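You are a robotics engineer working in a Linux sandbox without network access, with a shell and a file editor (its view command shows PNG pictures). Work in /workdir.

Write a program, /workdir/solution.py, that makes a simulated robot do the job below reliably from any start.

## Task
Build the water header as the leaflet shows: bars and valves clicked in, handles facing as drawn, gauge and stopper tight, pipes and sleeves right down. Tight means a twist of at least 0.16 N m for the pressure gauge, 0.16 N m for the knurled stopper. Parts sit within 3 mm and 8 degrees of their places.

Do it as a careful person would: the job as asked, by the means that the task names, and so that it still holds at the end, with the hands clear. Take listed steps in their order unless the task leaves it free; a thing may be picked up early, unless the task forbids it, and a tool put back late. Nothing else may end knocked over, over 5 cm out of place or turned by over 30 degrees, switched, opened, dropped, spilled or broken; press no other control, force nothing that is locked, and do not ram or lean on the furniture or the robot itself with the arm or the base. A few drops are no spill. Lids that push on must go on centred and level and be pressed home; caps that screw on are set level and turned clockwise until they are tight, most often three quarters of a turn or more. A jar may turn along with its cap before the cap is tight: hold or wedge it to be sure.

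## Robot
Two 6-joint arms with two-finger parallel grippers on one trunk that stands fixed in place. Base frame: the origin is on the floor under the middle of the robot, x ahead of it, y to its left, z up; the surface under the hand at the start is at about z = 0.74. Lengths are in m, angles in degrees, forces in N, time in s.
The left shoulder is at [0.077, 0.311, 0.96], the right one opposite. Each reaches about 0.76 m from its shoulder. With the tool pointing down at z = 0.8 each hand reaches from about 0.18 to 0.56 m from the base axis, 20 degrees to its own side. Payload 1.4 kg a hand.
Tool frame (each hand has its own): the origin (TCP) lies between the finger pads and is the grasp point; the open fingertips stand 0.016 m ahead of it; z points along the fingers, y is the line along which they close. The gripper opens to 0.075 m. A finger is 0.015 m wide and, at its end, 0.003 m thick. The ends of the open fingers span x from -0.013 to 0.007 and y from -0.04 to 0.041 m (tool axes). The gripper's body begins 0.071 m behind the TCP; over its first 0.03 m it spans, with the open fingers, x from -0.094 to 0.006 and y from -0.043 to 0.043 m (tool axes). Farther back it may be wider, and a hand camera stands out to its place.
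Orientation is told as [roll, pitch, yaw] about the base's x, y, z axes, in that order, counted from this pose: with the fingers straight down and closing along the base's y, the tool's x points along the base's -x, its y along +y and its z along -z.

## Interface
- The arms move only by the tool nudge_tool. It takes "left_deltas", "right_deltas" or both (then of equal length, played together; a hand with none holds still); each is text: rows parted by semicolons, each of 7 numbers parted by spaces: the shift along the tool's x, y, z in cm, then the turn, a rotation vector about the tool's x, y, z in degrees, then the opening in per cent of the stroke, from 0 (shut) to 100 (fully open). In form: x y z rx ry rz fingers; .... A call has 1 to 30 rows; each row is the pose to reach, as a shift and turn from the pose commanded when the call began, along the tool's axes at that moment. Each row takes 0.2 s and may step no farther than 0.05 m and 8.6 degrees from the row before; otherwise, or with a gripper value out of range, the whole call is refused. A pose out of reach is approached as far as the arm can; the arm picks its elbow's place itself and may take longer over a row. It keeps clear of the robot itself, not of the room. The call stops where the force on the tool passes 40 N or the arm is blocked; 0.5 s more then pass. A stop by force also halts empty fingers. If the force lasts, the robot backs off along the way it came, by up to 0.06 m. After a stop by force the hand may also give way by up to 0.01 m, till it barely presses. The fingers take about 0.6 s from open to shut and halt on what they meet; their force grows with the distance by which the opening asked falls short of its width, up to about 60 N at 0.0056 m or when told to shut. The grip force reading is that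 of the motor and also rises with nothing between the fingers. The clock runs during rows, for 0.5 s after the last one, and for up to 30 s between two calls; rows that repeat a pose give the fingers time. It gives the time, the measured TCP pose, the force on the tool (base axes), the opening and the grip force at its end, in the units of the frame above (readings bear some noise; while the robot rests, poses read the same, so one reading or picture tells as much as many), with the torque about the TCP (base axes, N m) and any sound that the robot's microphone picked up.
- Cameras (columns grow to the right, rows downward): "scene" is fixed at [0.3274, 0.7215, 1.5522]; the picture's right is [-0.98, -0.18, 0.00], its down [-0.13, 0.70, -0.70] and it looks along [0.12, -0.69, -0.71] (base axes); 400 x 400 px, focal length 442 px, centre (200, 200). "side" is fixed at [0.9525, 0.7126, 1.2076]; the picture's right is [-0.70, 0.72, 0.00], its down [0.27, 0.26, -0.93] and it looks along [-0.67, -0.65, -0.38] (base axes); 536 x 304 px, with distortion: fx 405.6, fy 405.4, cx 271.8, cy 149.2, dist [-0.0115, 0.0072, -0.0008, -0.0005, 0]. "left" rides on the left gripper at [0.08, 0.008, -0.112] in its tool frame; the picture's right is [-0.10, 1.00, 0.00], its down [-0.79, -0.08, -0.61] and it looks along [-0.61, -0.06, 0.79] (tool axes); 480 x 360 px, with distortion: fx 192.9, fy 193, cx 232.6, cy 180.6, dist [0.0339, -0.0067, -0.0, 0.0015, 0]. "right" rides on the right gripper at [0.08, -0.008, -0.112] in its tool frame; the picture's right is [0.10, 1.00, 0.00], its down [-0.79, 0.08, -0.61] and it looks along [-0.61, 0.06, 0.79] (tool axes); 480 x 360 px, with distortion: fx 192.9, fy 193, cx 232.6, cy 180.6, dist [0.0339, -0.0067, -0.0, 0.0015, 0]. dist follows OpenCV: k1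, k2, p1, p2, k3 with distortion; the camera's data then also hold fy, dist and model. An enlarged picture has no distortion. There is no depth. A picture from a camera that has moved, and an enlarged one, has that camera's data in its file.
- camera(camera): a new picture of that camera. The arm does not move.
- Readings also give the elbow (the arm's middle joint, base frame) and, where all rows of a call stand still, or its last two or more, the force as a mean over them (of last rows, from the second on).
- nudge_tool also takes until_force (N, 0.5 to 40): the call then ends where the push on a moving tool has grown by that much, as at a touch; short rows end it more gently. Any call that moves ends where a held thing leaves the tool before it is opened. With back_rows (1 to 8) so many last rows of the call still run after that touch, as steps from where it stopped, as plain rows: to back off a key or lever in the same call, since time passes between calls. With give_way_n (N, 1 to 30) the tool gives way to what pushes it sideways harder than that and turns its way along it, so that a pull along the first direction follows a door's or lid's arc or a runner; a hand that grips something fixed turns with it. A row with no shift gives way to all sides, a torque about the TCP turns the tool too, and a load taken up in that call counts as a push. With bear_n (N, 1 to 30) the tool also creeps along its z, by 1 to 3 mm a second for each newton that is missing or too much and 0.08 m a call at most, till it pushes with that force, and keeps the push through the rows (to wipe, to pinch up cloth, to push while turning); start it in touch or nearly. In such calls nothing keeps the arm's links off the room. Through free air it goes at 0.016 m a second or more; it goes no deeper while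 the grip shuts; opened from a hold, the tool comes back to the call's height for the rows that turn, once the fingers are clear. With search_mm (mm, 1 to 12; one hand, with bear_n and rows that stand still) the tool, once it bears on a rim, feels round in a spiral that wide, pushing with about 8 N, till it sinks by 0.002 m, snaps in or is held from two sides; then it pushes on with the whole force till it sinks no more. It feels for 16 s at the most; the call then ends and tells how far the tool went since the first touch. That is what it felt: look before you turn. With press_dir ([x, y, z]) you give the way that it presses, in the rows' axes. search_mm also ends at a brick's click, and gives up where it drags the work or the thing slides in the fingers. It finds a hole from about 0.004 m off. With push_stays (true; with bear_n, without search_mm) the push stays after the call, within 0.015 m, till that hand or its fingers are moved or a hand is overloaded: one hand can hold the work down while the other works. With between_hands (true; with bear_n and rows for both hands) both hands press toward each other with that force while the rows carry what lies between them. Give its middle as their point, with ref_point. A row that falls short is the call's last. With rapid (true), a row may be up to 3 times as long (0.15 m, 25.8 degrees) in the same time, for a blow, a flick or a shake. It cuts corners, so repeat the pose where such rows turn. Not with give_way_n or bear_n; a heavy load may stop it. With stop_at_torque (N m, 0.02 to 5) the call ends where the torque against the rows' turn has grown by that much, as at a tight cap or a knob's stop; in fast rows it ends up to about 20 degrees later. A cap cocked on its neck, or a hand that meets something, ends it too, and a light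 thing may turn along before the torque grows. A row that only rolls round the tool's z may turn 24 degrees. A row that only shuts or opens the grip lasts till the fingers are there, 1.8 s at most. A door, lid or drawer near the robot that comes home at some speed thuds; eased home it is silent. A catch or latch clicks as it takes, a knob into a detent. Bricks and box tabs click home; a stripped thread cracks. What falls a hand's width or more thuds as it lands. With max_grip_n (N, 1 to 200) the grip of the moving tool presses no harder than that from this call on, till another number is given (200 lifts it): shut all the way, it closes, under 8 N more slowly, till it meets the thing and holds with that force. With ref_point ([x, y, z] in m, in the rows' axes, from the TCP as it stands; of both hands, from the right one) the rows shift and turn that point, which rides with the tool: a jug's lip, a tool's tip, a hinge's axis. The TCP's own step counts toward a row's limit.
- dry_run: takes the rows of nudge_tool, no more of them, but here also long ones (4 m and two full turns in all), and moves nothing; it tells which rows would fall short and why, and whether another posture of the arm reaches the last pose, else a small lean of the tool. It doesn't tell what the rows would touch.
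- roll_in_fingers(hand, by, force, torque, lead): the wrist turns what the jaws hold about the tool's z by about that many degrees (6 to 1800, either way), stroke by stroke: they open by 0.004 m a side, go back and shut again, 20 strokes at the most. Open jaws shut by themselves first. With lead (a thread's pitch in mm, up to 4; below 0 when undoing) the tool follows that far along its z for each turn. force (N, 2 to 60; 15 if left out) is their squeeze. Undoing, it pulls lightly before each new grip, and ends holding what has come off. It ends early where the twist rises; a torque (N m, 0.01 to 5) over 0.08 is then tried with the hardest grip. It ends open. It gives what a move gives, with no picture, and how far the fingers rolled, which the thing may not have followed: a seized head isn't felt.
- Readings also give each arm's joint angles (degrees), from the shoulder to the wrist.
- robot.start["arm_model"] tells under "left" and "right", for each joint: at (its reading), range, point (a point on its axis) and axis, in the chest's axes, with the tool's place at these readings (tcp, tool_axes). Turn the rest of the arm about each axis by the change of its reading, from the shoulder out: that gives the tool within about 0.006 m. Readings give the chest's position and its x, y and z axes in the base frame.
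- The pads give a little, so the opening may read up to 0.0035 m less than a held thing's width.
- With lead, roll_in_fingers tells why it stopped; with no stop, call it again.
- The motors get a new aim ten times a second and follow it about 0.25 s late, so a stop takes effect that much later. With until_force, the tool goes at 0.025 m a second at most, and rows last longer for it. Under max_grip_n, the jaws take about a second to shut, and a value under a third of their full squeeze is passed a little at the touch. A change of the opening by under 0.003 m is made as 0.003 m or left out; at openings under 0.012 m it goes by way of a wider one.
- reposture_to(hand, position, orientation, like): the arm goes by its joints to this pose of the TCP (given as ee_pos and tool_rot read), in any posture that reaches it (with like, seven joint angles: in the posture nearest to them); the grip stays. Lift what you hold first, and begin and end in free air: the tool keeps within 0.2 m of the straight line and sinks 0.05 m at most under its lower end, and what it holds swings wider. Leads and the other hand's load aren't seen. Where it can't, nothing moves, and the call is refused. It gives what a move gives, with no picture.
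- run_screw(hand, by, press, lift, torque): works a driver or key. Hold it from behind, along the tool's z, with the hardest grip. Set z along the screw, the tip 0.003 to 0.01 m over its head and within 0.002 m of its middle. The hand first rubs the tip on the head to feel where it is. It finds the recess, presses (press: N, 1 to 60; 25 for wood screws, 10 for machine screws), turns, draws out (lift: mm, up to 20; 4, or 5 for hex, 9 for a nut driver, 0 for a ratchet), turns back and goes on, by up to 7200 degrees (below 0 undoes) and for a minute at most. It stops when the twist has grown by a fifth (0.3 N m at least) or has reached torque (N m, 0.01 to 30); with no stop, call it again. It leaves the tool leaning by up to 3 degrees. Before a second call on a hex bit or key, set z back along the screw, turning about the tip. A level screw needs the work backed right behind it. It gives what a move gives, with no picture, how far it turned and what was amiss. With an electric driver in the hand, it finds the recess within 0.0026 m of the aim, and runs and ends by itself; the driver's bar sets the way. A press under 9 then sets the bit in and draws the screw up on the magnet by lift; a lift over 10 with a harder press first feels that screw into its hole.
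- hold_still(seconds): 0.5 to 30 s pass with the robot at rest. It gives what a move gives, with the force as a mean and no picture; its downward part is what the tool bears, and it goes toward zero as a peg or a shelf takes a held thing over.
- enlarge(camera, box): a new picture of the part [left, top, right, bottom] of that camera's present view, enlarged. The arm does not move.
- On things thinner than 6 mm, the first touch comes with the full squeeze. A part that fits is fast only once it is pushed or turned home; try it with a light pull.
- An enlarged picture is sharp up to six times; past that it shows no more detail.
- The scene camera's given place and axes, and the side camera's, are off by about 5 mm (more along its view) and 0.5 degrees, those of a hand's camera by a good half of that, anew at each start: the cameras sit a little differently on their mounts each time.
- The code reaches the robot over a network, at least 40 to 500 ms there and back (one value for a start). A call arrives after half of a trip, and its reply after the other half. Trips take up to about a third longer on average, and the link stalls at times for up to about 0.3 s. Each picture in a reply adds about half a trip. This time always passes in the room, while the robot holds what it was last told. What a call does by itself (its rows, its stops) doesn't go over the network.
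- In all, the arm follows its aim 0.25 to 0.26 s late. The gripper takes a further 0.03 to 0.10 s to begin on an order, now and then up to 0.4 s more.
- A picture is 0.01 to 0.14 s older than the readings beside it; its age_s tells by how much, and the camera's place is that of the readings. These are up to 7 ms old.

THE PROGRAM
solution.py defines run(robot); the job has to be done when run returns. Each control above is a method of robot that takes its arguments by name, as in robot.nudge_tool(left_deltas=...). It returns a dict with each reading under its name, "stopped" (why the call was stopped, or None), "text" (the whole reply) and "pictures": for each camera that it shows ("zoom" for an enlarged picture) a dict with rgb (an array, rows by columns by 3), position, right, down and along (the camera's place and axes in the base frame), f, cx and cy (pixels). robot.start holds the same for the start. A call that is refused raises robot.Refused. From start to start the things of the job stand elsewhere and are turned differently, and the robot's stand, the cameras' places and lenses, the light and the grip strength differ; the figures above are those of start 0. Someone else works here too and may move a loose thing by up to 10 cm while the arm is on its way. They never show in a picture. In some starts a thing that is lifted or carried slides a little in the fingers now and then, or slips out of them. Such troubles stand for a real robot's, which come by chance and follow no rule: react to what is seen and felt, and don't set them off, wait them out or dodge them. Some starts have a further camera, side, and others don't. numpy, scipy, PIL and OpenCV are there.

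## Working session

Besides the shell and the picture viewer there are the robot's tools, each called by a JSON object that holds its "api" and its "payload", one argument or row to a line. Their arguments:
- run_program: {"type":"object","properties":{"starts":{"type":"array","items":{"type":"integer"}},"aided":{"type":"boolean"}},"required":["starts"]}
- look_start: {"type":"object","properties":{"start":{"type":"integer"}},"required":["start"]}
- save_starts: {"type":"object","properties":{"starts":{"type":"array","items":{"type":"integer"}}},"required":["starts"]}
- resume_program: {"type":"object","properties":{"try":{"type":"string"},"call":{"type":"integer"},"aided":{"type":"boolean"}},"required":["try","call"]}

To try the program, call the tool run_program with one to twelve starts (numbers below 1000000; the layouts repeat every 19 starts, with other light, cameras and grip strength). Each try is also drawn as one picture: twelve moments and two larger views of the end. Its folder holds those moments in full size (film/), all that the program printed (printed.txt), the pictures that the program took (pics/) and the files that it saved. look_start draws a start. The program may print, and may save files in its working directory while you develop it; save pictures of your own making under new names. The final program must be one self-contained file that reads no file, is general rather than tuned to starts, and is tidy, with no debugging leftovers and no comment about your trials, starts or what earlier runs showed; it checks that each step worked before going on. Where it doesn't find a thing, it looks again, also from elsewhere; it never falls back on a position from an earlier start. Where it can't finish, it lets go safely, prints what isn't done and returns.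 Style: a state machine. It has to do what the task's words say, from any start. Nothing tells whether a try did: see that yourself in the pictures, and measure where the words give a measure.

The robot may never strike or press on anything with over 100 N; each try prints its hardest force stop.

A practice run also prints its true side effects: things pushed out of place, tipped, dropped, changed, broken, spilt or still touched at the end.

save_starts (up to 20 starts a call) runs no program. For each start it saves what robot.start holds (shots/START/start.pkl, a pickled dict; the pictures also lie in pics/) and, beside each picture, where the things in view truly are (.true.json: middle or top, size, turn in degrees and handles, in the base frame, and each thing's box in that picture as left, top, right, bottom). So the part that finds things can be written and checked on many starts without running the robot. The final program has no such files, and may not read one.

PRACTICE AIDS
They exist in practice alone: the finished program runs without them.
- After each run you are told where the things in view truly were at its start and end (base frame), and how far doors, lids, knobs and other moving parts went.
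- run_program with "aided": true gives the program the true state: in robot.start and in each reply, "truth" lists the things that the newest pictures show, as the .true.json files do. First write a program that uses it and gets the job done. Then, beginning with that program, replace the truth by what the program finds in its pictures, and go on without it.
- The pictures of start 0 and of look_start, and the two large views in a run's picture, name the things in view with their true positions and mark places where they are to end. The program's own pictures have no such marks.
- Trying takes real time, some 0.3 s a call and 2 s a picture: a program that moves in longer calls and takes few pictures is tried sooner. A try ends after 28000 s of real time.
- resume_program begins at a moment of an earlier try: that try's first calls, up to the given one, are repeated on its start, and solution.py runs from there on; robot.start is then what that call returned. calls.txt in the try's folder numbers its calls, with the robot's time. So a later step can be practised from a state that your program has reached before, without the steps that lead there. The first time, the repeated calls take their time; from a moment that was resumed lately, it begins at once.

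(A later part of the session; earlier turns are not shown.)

```bash
cd /workdir; ls -la . src exp data data/sv; wc -l src/*.py
```

```text
.:
total 128
drwxr-xr-x 10 agent agent  4096 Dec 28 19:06 .
drwxr-xr-x 22 root  root   4096 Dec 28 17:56 ..
-rwxr-xr-x  1 agent agent   163 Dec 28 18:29 L
-rw-r--r--  1 agent agent   446 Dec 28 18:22 build.py
drwxr-xr-x  6 agent agent  4096 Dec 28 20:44 data
-rw-r--r--  1 agent agent  3681 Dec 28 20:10 debug.py
-rw-r--r--  1 agent agent  2220 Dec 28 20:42 dev.py
drwxr-xr-x  2 agent agent  4096 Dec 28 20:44 exp
drwxr-xr-x  2 agent agent  4096 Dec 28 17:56 pics
drwxr-xr-x 73 agent agent  4096 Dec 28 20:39 runs
drwxr-xr-x 24 agent agent  4096 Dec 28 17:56 shots
-rw-r--r--  1 agent agent 64214 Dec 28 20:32 solution.py
drwxr-xr-x  2 agent agent  4096 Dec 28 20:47 src
drwxr-xr-x  3 agent agent  4096 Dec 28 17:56 start0
drwxr-xr-x  2 agent agent  4096 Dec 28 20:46 tmp

data:
total 15748
drwxr-xr-x  6 agent agent     4096 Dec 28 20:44 .
drwxr-xr-x 10 agent agent     4096 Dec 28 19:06 ..
drwxr-xr-x  4 agent agent     4096 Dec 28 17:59 close17
-rw-r--r--  1 agent agent 15126848 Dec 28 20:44 col0.npy
drwxr-xr-x  4 agent agent     4096 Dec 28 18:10 id17
drwxr-xr-x  4 agent agent     4096 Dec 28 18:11 id36
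-rw-r--r--  1 agent agent   461384 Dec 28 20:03 rec17.pkl
-rw-r--r--  1 agent agent   461384 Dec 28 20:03 rec3.pkl
drwxr-xr-x  2 agent agent     4096 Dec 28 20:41 sv
-rw-r--r--  1 agent agent    44534 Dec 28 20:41 truth.pkl

data/sv:
total 122800
drwxr-xr-x 2 agent agent    4096 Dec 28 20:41 .
drwxr-xr-x 6 agent agent    4096 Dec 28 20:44 ..
-rw-r--r-- 1 agent agent 6712367 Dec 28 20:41 0.pkl
-rw-r--r-- 1 agent agent 6546809 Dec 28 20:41 1.pkl
-rw-r--r-- 1 agent agent 6742873 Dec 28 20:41 10.pkl
-rw-r--r-- 1 agent agent 6850943 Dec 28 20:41 11.pkl
-rw-r--r-- 1 agent agent 6300834 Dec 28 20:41 12.pkl
-rw-r--r-- 1 agent agent 6797077 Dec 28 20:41 13.pkl
-rw-r--r-- 1 agent agent 6909723 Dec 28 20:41 14.pkl
-rw-r--r-- 1 agent agent 6463435 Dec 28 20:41 15.pkl
-rw-r--r-- 1 agent agent 6993929 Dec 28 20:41 16.pkl
-rw-r--r-- 1 agent agent 6662174 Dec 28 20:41 17.pkl
-rw-r--r-- 1 agent agent 6936552 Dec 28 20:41 18.pkl
-rw-r--r-- 1 agent agent 6810549 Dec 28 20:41 2.pkl
-rw-r--r-- 1 agent agent 6714371 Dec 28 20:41 3.pkl
-rw-r--r-- 1 agent agent 6656467 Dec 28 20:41 4.pkl
-rw-r--r-- 1 agent agent 6612914 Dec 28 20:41 5.pkl
-rw-r--r-- 1 agent agent 6230954 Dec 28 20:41 6.pkl
-rw-r--r-- 1 agent agent 6301402 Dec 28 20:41 7.pkl
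-rw-r--r-- 1 agent agent 6742209 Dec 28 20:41 8.pkl
-rw-r--r-- 1 agent agent 5711111 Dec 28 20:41 9.pkl

exp:
total 152
drwxr-xr-x  2 agent agent 4096 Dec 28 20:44 .
drwxr-xr-x 10 agent agent 4096 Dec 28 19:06 ..
-rw-r--r--  1 agent agent 3540 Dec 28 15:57 base0.py
-rw-r--r--  1 agent agent 7111 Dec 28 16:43 closeups.py
-rw-r--r--  1 agent agent 2137 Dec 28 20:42 colour0.py
-rw-r--r--  1 agent agent  996 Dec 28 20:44 colour1.py
-rw-r--r--  1 agent agent  929 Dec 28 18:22 e1.py
-rw-r--r--  1 agent agent 1034 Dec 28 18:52 e10.py
-rw-r--r--  1 agent agent  825 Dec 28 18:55 e11.py
-rw-r--r--  1 agent agent  861 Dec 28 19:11 e12.py
-rw-r--r--  1 agent agent  670 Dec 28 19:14 e13.py
-rw-r--r--  1 agent agent 1509 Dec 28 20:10 e14.py
-rw-r--r--  1 agent agent 1438 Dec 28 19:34 e15.py
-rw-r--r--  1 agent agent  977 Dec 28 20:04 e16.py
-rw-r--r--  1 agent agent 2252 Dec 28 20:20 e17.py
-rw-r--r--  1 agent agent 1208 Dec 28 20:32 e18.py
-rw-r--r--  1 agent agent 1210 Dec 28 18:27 e2.py
-rw-r--r--  1 agent agent  969 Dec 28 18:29 e3.py
-rw-r--r--  1 agent agent  909 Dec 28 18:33 e4.py
-rw-r--r--  1 agent agent  794 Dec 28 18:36 e5.py
-rw-r--r--  1 agent agent 1058 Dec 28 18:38 e6.py
-rw-r--r--  1 agent agent  584 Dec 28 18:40 e7.py
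-rw-r--r--  1 agent agent 1621 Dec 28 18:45 e8.py
-rw-r--r--  1 agent agent 1459 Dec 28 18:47 e9.py
-rw-r--r--  1 agent agent  513 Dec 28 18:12 fingers.py
-rw-r--r--  1 agent agent 3034 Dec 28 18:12 fingers2.py
-rw-r--r--  1 agent agent 2947 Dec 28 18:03 ident.py
-rw-r--r--  1 agent agent 1295 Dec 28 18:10 ident_fit.py
-rw-r--r--  1 agent agent 2870 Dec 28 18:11 ident_reg.py
-rw-r--r--  1 agent agent 1834 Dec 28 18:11 ident_reg2.py
-rw-r--r--  1 agent agent 2222 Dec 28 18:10 measure0.py
-rw-r--r--  1 agent agent 4040 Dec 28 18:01 measure1.py
-rw-r--r--  1 agent agent 1868 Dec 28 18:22 s17.py
-rw-r--r--  1 agent agent 8276 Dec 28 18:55 sk.py
-rw-r--r--  1 agent agent 1238 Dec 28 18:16 t_plan.py

src:
total 96
drwxr-xr-x  2 agent agent  4096 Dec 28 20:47 .
drwxr-xr-x 10 agent agent  4096 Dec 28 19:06 ..
-rw-r--r--  1 agent agent  3477 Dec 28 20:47 00_head.py
-rw-r--r--  1 agent agent 11101 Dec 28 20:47 10_solids.py
-rw-r--r--  1 agent agent  3952 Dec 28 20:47 15_shapes.py
-rw-r--r--  1 agent agent 14701 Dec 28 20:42 20_arm.py
-rw-r--r--  1 agent agent  2072 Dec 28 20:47 25_colours.py
-rw-r--r--  1 agent agent 15162 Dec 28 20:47 30_vision.py
-rw-r--r--  1 agent agent  8396 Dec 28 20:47 35_finder.py
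-rw-r--r--  1 agent agent  4481 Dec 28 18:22 40_plan.py
-rw-r--r--  1 agent agent  8592 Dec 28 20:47 45_cell.py
  119 src/00_head.py
  228 src/10_solids.py
   73 src/15_shapes.py
  301 src/20_arm.py
   35 src/25_colours.py
  276 src/30_vision.py
  156 src/35_finder.py
   93 src/40_plan.py
  184 src/45_cell.py
 1465 total
```

```bash
cd /workdir; cat src/00_head.py src/10_solids.py src/15_shapes.py
```

```text
"""Builds the water header of the leaflet with two arms and their hand cameras.

Every thing on the bench has a simple solid model. The models are fitted to the
edges in the pictures, which tells where the parts, the board and the hands
truly are. A state machine then takes the parts through the leaflet's steps.
"""
from functools import cached_property
from itertools import combinations

import numpy as np
import cv2
from scipy.spatial import ConvexHull
from scipy.spatial.transform import Rotation

MM = 0.001
DEG = np.pi / 180
HANDS = ("left", "right")
X, Y, Z = np.eye(3)
BENCH_Z = 0.74
RNG = np.random.default_rng(0)


# ---------------------------------------------------------------- poses

def norm(v):
    return np.sqrt((np.asarray(v) ** 2).sum(-1))


def unit(v):
    return np.asarray(v) / np.maximum(norm(v), 1e-12)[..., None]


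def turn(vector):
    """Rotation matrices of rotation vectors."""
    angle = norm(vector)[..., None, None]
    skew = np.cross(np.eye(3), unit(vector)[..., None, :])
    return np.eye(3) + np.sin(angle) * skew + (1 - np.cos(angle)) * skew @ skew


def turn_vector(matrix):
    return Rotation.from_matrix(matrix.reshape(-1, 3, 3)).as_rotvec().reshape(matrix.shape[:-1])


def transposed(matrix):
    return np.swapaxes(matrix, -1, -2)


def turn_onto(a, b):
    """The shortest rotation that takes direction a to direction b."""
    axis = np.cross(a, b)
    return turn(unit(axis) * np.arctan2(norm(axis), (a * b).sum(-1))[..., None])


def angle_between(a, b):
    return np.arctan2(norm(np.cross(a, b)), (a * b).sum(-1))


def wrap(angle):
    return (angle + np.pi) % (2 * np.pi) - np.pi


def pose(place=(0, 0, 0), axes=np.eye(3)):
    place, axes = np.asarray(place, float), np.asarray(axes)
    out = np.zeros(np.broadcast_shapes(place.shape[:-1], axes.shape[:-2]) + (4, 4))
    out[..., :3, :3], out[..., :3, 3], out[..., 3, 3] = axes, place, 1
    return out


def inverse(frame):
    return np.linalg.inv(frame)


def carry(frame, points):
    """Points given in a frame, told in that frame's parent."""
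    points = np.asarray(points, float)
    if points.ndim == 1:
        return frame[..., :3, :3] @ points + frame[..., :3, 3]
    return points @ transposed(frame[..., :3, :3]) + frame[..., None, :3, 3]


def shifted(frame, shift):
    return pose(shift) @ frame


def twist_about(twist, centre):
    """The motion that turns by twist[3:] about a centre and shifts by twist[:3]."""
    axes = turn(twist[..., 3:])
    return pose(centre + twist[..., :3] - (axes @ centre[..., None])[..., 0], axes)


def turned(frame, vector, centre):
    vector = np.asarray(vector, float)
    return twist_about(np.concatenate([0 * vector, vector], -1), centre) @ frame


def difference(new, old):
    """Shift and turn from one pose to another, in base axes."""
    return np.concatenate([(new - old)[..., :3, 3], turn_vector(new[..., :3, :3] @ transposed(old[..., :3, :3]))], -1)


def blend(a, b, share):
    step = difference(b, a) * np.asarray(share)[..., None]
    return pose(a[:3, 3] + step[..., :3], turn(step[..., 3:]) @ a[:3, :3])


def twist_pose(twist):
    return pose(twist[..., :3], turn(twist[..., 3:]))


def doubt(across, up, lean, spin):
    """Covariance of a pose from its spreads in mm and degrees."""
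    return np.diag(np.r_[np.array([across, across, up]) * MM, np.array([lean, lean, spin]) * DEG] ** 2)


def turned_doubt(cov, axes):
    both = np.kron(np.eye(2), axes)
    return both @ cov @ both.T


# ---------------------------------------------------------------- solids

BENCH, WOOD, BRASS, COPPER, RED, BLUE, DARK, PALE, STEEL, ANY = range(10)


class Solid:
    """A convex block of up to eight faces, or a cylinder along its own z."""

    def __init__(self, material, frame, half, radius=0.0, bore=0.0, corners=None, crisp=1.0):
        self.material, self.frame, self.half = material, frame, half
        self.radius, self.bore, self.crisp = radius, bore, crisp
        self.planes = np.tile([0, 0, 1, -9.0], (8, 1))
        if corners is None:
            self.planes[:2] = [[0, 0, 1, -half[2]], [0, 0, -1, -half[2]]]
            self.reach = np.hypot(radius, half[2])
            self.edges = self.rims()
            corners = np.vstack([radius * circle(12) + half[2] * end for end in (Z, -Z)])
        else:
            self.hull = ConvexHull(corners)
            first = np.unique(self.hull.equations.round(4) + 0.0, axis=0, return_index=True)[1]
            self.planes[:len(first)] = self.hull.equations[first]
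            self.reach = norm(corners).max()
            self.edges = self.creases()
        self.corners = carry(frame, corners)

    def rims(self):
        """Rows of point, direction and the two faces' normals, one for each mm of edge."""
        rows = []
        for radius in filter(None, (self.radius, self.bore)):
            out = circle(int(2 * np.pi * radius / MM))
            for end in (Z, -Z):
                cap = np.broadcast_to(end, out.shape)
                wall = out if radius == self.radius else cap
                rows.append(np.c_[radius * out + self.half[2] * end, np.cross(Z, out), cap, wall])
        return np.vstack(rows)

    def creases(self):
        hull, rows = self.hull, [np.zeros((0, 12))]
        for face, others in enumerate(hull.neighbors):
            for other in others[others > face] if self.crisp else ():
                one, two = hull.equations[[face, other], :3]
                a, b = hull.points[np.intersect1d(hull.simplices[face], hull.simplices[other])]
                count = int(norm(b - a) / MM)
                if one @ two < 0.99 and count > 2:
                    points = np.linspace(a, b, count + 1)[1:-1]
                    rows.append(np.c_[points, np.tile(np.r_[unit(b - a), one, two], (count - 1, 1))])
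        return np.vstack(rows)

    def skin(self, step):
        """Points spread over the surface, in the shape's frame."""
        if self.radius:
            ring = circle(max(6, int(2 * np.pi * self.radius / step))) * self.radius
            levels = np.linspace(-1, 1, 2 + int(2 * self.half[2] / step)) * self.half[2]
            points = [ring + z * Z for z in levels] + [ring[::2] / 2 + z * Z for z in levels[[0, -1]]]
        else:
            points = [self.hull.points]
            for a, b, c in self.hull.points[self.hull.simplices]:
                n = 1 + int(1.3 * max(norm(b - a), norm(c - a), norm(c - b)) / step)
                i, j = np.triu_indices(n + 1)
                points.append(a + np.outer(i / n, b - a) + np.outer(1 - j / n, c - a))
        points = np.vstack(points)
        return carry(self.frame, points[np.unique((1.3 * points / step).round(), axis=0, return_index=True)[1]])


def circle(count):
    angles = np.arange(count) * 2 * np.pi / count
    return np.c_[np.cos(angles), np.sin(angles), 0 * angles]


def block(material, corners, crisp=1.0):
    """The convex hull of corners given in mm."""
    corners = np.array(corners, float) * MM
    low, high = corners.min(0), corners.max(0)
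    middle = (low + high) / 2
    return Solid(material, pose(middle), (high - low) / 2, corners=corners - middle, crisp=crisp)


def box(material, xs, ys, zs, crisp=1.0):
    return block(material, [(x, y, z) for x in xs for y in ys for z in zs], crisp)


def nut(material, flats, zs, y=0.0, spin=0.0, crisp=1.0):
    ring = circle(6) @ turn(spin * DEG * Z).T * flats / np.sqrt(3)
    return block(material, np.vstack([ring + [0, y, z] for z in zs]), crisp)


def rod(material, radius, span, axis=Z, at=(0, 0, 0), bore=0.0, crisp=1.0):
    frame = pose((np.array(at) + axis * np.mean(span)) * MM, turn_onto(Z, axis))
    half = np.array([radius, radius, abs(span[1] - span[0]) / 2]) * MM
    return Solid(material, frame, half, radius * MM, bore * MM, crisp=crisp)


class Shape:
    """Solids joined rigidly."""

    FIELDS = ("material", "frame", "half", "radius", "bore", "crisp", "planes", "reach")

    def __init__(self, solids):
        self.solids = solids
        for name in self.FIELDS:
            setattr(self, name, np.array([getattr(s, name) for s in solids]))
        centres = self.frame[:, :3, 3]
        spans = (abs(self.frame[:, :3, :3]) @ self.half[..., None])[..., 0]
        self.low, self.high = (centres - spans).min(0), (centres + spans).max(0)
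        self.middle, self.size = (self.low + self.high) / 2, norm(self.high - self.low) / 2
        self.centroid = np.average(centres, 0, self.half.prod(1))
        self.round = bool(self.radius.all())
        self.reversible = self.round and len(solids) == 1
        self.skins = {}

    def skin(self, step):
        if step not in self.skins:
            self.skins[step] = np.vstack([s.skin(step) for s in self.solids])
        return self.skins[step]

    @cached_property
    def swatches(self):
        """About a hundred points on the outer surface and their materials; rare materials get more than their share."""
        step = np.sqrt(sum((s.half * np.roll(s.half, 1)).sum() for s in self.solids) / 150)
        parts = [s.skin(min(step, s.reach)) for s in self.solids]
        points, materials = np.vstack(parts), np.repeat(self.material, [len(p) for p in parts])
        outer = Scene([Body("", self, pose())]).distance(points) > -0.1 * MM
        outer &= (points[:, 2] > 0) | (materials != WOOD)
        chosen = [RNG.permutation(np.nonzero(outer & (materials == m))[0]) for m in np.unique(materials)]
        counts = np.sqrt([len(c) for c in chosen])
        chosen = np.concatenate([c[:int(1 + 110 * n / counts.sum())] for c, n in zip(chosen, counts)])
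        return points[chosen], materials[chosen]

    @cached_property
    def hull(self):
        points = self.skin(max(4 * MM, self.size / 12))
        return points[ConvexHull(points).vertices]


class Body:
    """A shape at a pose; cov tells how well that pose is known (None: exactly)."""

    def __init__(self, name, shape, frame, cov=None, holder=None):
        self.name, self.shape, self.frame, self.cov, self.holder = name, shape, frame, cov, holder
        self.support, self.seen = 0.0, 0.0

    @property
    def middle(self):
        return carry(self.frame, self.shape.middle)

    def corners(self):
        """For each solid, points whose hull it is."""
        return [carry(self.frame, solid.corners) for solid in self.shape.solids]

    def put(self, frame):
        """Gives the body a new pose; its covariance turns with it."""
        if self.cov is not None:
            self.cov = turned_doubt(self.cov, frame[:3, :3] @ self.frame[:3, :3].T)
        self.frame = frame


class Scene:
    """The solids of several bodies in the base frame, for rays and distances."""

    def __init__(self, bodies):
        self.bodies = bodies
        for name in Shape.FIELDS:
            setattr(self, name, np.concatenate([getattr(b.shape, name) for b in bodies]))
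        self.solids = [s for b in bodies for s in b.shape.solids]
        self.owner = np.concatenate([[i] * len(b.shape.solids) for i, b in enumerate(bodies)])
        self.frame = np.array([b.frame for b in bodies])[self.owner] @ self.frame
        self.axes, self.centre = self.frame[:, :3, :3], self.frame[:, :3, 3]

    def cast(self, eye, rays):
        """Depth, solid, material and normal of what unit rays from one eye meet first."""
        towards = self.centre - eye
        slack = (towards ** 2).sum(1) - self.reach ** 2
        ray, solid = np.nonzero(rays @ towards.T > np.where(slack > 0, np.sqrt(abs(slack)), -9))
        start = np.einsum("mi,mij->mj", -towards, self.axes)
        height = (np.einsum("mki,mi->mk", self.planes[..., :3], start) + self.planes[..., 3])[solid]
        start, way = start[solid], np.einsum("ni,nij->nj", rays[ray], self.axes[solid])
        normals = self.planes[solid, :, :3]
        rate = np.einsum("nki,ni->nk", normals, way) + 1e-12
        times = -height / rate
        entries = np.where(rate < 0, times, -9)
        enter, leave = entries.max(1), np.where(rate > 0, times, 9).min(1)
        normal = normals[np.arange(len(ray)), entries.argmax(1)]
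        radius = np.where(self.radius[solid] > 0, self.radius[solid], 99)
        a = (way[:, :2] ** 2).sum(1) + 1e-12
        b = (way[:, :2] * start[:, :2]).sum(1)
        square = b * b - a * ((start[:, :2] ** 2).sum(1) - radius ** 2)
        root = np.sqrt(abs(square))
        on_wall = (-b - root) / a > enter
        enter = np.where(on_wall, (-b - root) / a, enter)
        spot = (start + enter[:, None] * way) * [1, 1, 0]
        normal = np.where(on_wall[:, None], unit(spot), normal)
        material = np.where(norm(spot) < self.bore[solid], DARK, self.material[solid])
        hits = np.nonzero((square > 0) & (enter > 0) & (enter < np.minimum(leave, (root - b) / a)))[0]
        hits = hits[np.argsort(-enter[hits])]
        out = np.full(len(rays), 9.0), np.full(len(rays), -1), np.full(len(rays), ANY), np.zeros_like(rays)
        normal = np.einsum("nij,nj->ni", self.axes[solid[hits]], normal[hits])
        for target, value in zip(out, (enter[hits], solid[hits], material[hits], normal)):
            target[ray[hits]] = value
        return out

    def distance(self, points, limit=0.03):
        """How far each point is from the nearest solid, up to a limit."""
        flat = points.reshape(-1, 3).astype(np.float32)
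        out = np.full(len(flat), limit, np.float32)
        spans = (abs(self.axes) @ self.half[..., None])[..., 0] + limit
        lows, highs = self.centre - spans, self.centre + spans
        near = (lows < flat.max(0)).all(1) & (highs > flat.min(0)).all(1)
        columns = np.ascontiguousarray(flat.T)
        for owner in np.unique(self.owner[near]):
            group = np.nonzero(near & (self.owner == owner))[0]
            close = inside_box(columns, lows[group].min(0), highs[group].max(0))
            nearby = columns[:, close]
            for i in group if len(close) else ():
                chosen = close[inside_box(nearby, lows[i], highs[i])]
                if len(chosen):
                    local = self.axes[i].T @ (flat[chosen] - self.centre[i]).T
                    gap = (self.planes[i, :, :3] @ local + self.planes[i, :, 3:]).max(0)
                    if self.radius[i]:
                        gap = np.maximum(gap, np.hypot(local[0], local[1]) - self.radius[i])
                    out[chosen] = np.minimum(out[chosen], gap)
        return out.reshape(points.shape[:-1])


def inside_box(columns, low, high):
    low, high = low.astype(np.float32)[:, None], high.astype(np.float32)[:, None]
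    return np.nonzero(((columns > low) & (columns < high)).all(0))[0]


# ---------------------------------------------------------------- the things of the job (mm)

BAR_HALF = {BLUE: 110, RED: 85}
BAR_ROW = {BLUE: -40.5, RED: 51.3}
BAR_SEAT = {BLUE: 22, RED: 42}


def board_shape():
    solids = [box(WOOD, (-95, 95), (-149.8, 149.8), (0, 11.7))]
    solids += [rod(STEEL, 4, (11.7, 13), at=(x, y, 0), crisp=0.5) for x in (-83, 83) for y in (-138, 138)]
    for colour, half in BAR_HALF.items():
        x, seat = BAR_ROW[colour], BAR_SEAT[colour]
        for side, wall in ((1, 4), (-1, 18.2)):
            ys = (side * (half - 17), side * (half + 5))
            solids.append(box(colour, (x - 18.6, x + 18.6), ys, (11.7, seat)))
            solids += [box(colour, (x + s * 15, x + s * 18.2), ys, (seat, seat + 18.5)) for s in (-1, 1)]
            solids.append(box(colour, (x - 15, x + 15), (side * (half + 1), ys[1]), (seat, seat + wall)))
    return Shape(solids)


def port_places(colour):
    return np.arange(BAR_HALF[colour] - 25, 50 - BAR_HALF[colour], -50)


def bar_shape(colour):
    half = BAR_HALF[colour]
    return Shape([box(BRASS, (-13.3, 13.3), (0.7 - half, half - 0.7), (-13.3, 13.6)),
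                  rod(BRASS, 9, (half - 0.7, half + 9.3), Y), rod(colour, 11.4, (half + 9.3, half + 24.4), Y),
                  box(colour, (-13.6, 13.6), (-24.5, 24.5), (-8.5, 8.5), 0.5),
                  nut(STEEL, 18.6, (13.6, 28), 25 - half)]
                 + [rod(BRASS, 11.6, (13.6, 28), at=(0, y, 0), bore=8) for y in port_places(colour)])


def valve_shape(colour):
    return Shape([rod(COPPER, 7, (0, 13)), nut(BRASS, 21.3, (13, 20)),
                  rod(BRASS, 11.8, (20, 42), crisp=0.6), rod(BRASS, 11.4, (42, 47.8)),
                  rod(BRASS, 5.6, (47.8, 66)), rod(BRASS, 4.5, (66, 67.4), crisp=0.5),
                  rod(STEEL, 3, (-19, -10), X, (0, 0, 31.7), crisp=0.5),
                  box(colour, (-23.1, -18.5), (-14.2, 14.2), (26.7, 36.7))])


BOARD = board_shape()
BARS = {colour: bar_shape(colour) for colour in (RED, BLUE)}
VALVES = {colour: valve_shape(colour) for colour in (RED, BLUE)}
PIPES = {colour: Shape([rod(colour, 7.8, (0, 80), bore=5.7)]) for colour in (RED, BLUE)}
SLEEVE = Shape([rod(COPPER, 9.3, (0, 15.8), bore=8.2)])
STOPPER = Shape([rod(BRASS, 6, (0, 15)), rod(BRASS, 13.7, (15, 30))])
GAUGE = Shape([rod(BRASS, 6.5, (0, 12)), rod(BRASS, 8, (12, 20), crisp=0.3), rod(DARK, 23.3, (20, 41.7)),
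               rod(PALE, 21.3, (41.7, 41.9))])
PARTS_TRAY = Shape([box(WOOD, (-100, 110), (-125, 125), (0, 15.7))]
                   + [rod(DARK, 7.5, (15.7, 15.8), at=(0, y, 0)) for y in range(-100, 101, 50)]
                   + [rod(DARK, 6.5, (15.7, 15.8), at=(75, y, 0)) for y in (-50, 50)])
PIPE_TRAY = Shape([box(WOOD, (-105, 105), (-125, 125), (0, 15.7))])
LEAFLET = Shape([block(PALE, [(x + 0.42 * z, y, z) for x in (0, 4) for y in (-190, 190) for z in (0, 260)])])
BENCH_TOP = Shape([box(BENCH, (0, 1100), (-700, 800), (-40, 0), 0)])


def finger_shape(side):
    """One finger, with its pad in the plane y = 0 of the tool frame."""
    levels = ((15.7, 5.4, -6.5, 0, 2.8), (-8, 4.7, -25.8, 0.3, 7.4), (-39, 6.3, -57.4, 3.3, 18.4),
              (-54, 6.5, -94, 3.3, 23), (-68, 6.5, -94, 3.3, 23))
    return Shape([block(DARK, [(x, side * y, z) for z, front, back, inner, outer in levels[i:i + 2]
                               for x in (front, back) for y in (inner, outer)], float(i < 2)) for i in range(4)])


FINGERS = {side: finger_shape(side) for side in (-1, 1)}
PALM = Shape([box(DARK, (-94, 7), (-43, 43), (-86, -58), 0), rod(DARK, 31, (-195, -86), at=(-44, 0, 0), crisp=0)])
CAMERA_BOX = Shape([box(DARK, (-15, 98), (-20, 20), (-137, -119), 0)])
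WRIST_MOTOR = Shape([rod(DARK, 34, (-98, 0), X, crisp=0), box(DARK, (-70, 35), (-35, 35), (-105, -25), 0)])
LINKS = [Shape([rod(PALE, 42, (-30, length + 30), crisp=0)]) for length in (264, 252)]
TRUNK = Shape([box(DARK, (-150, 150), (-420, 420), (780, 905), 0), rod(DARK, 45, (900, 1600), crisp=0)])
```

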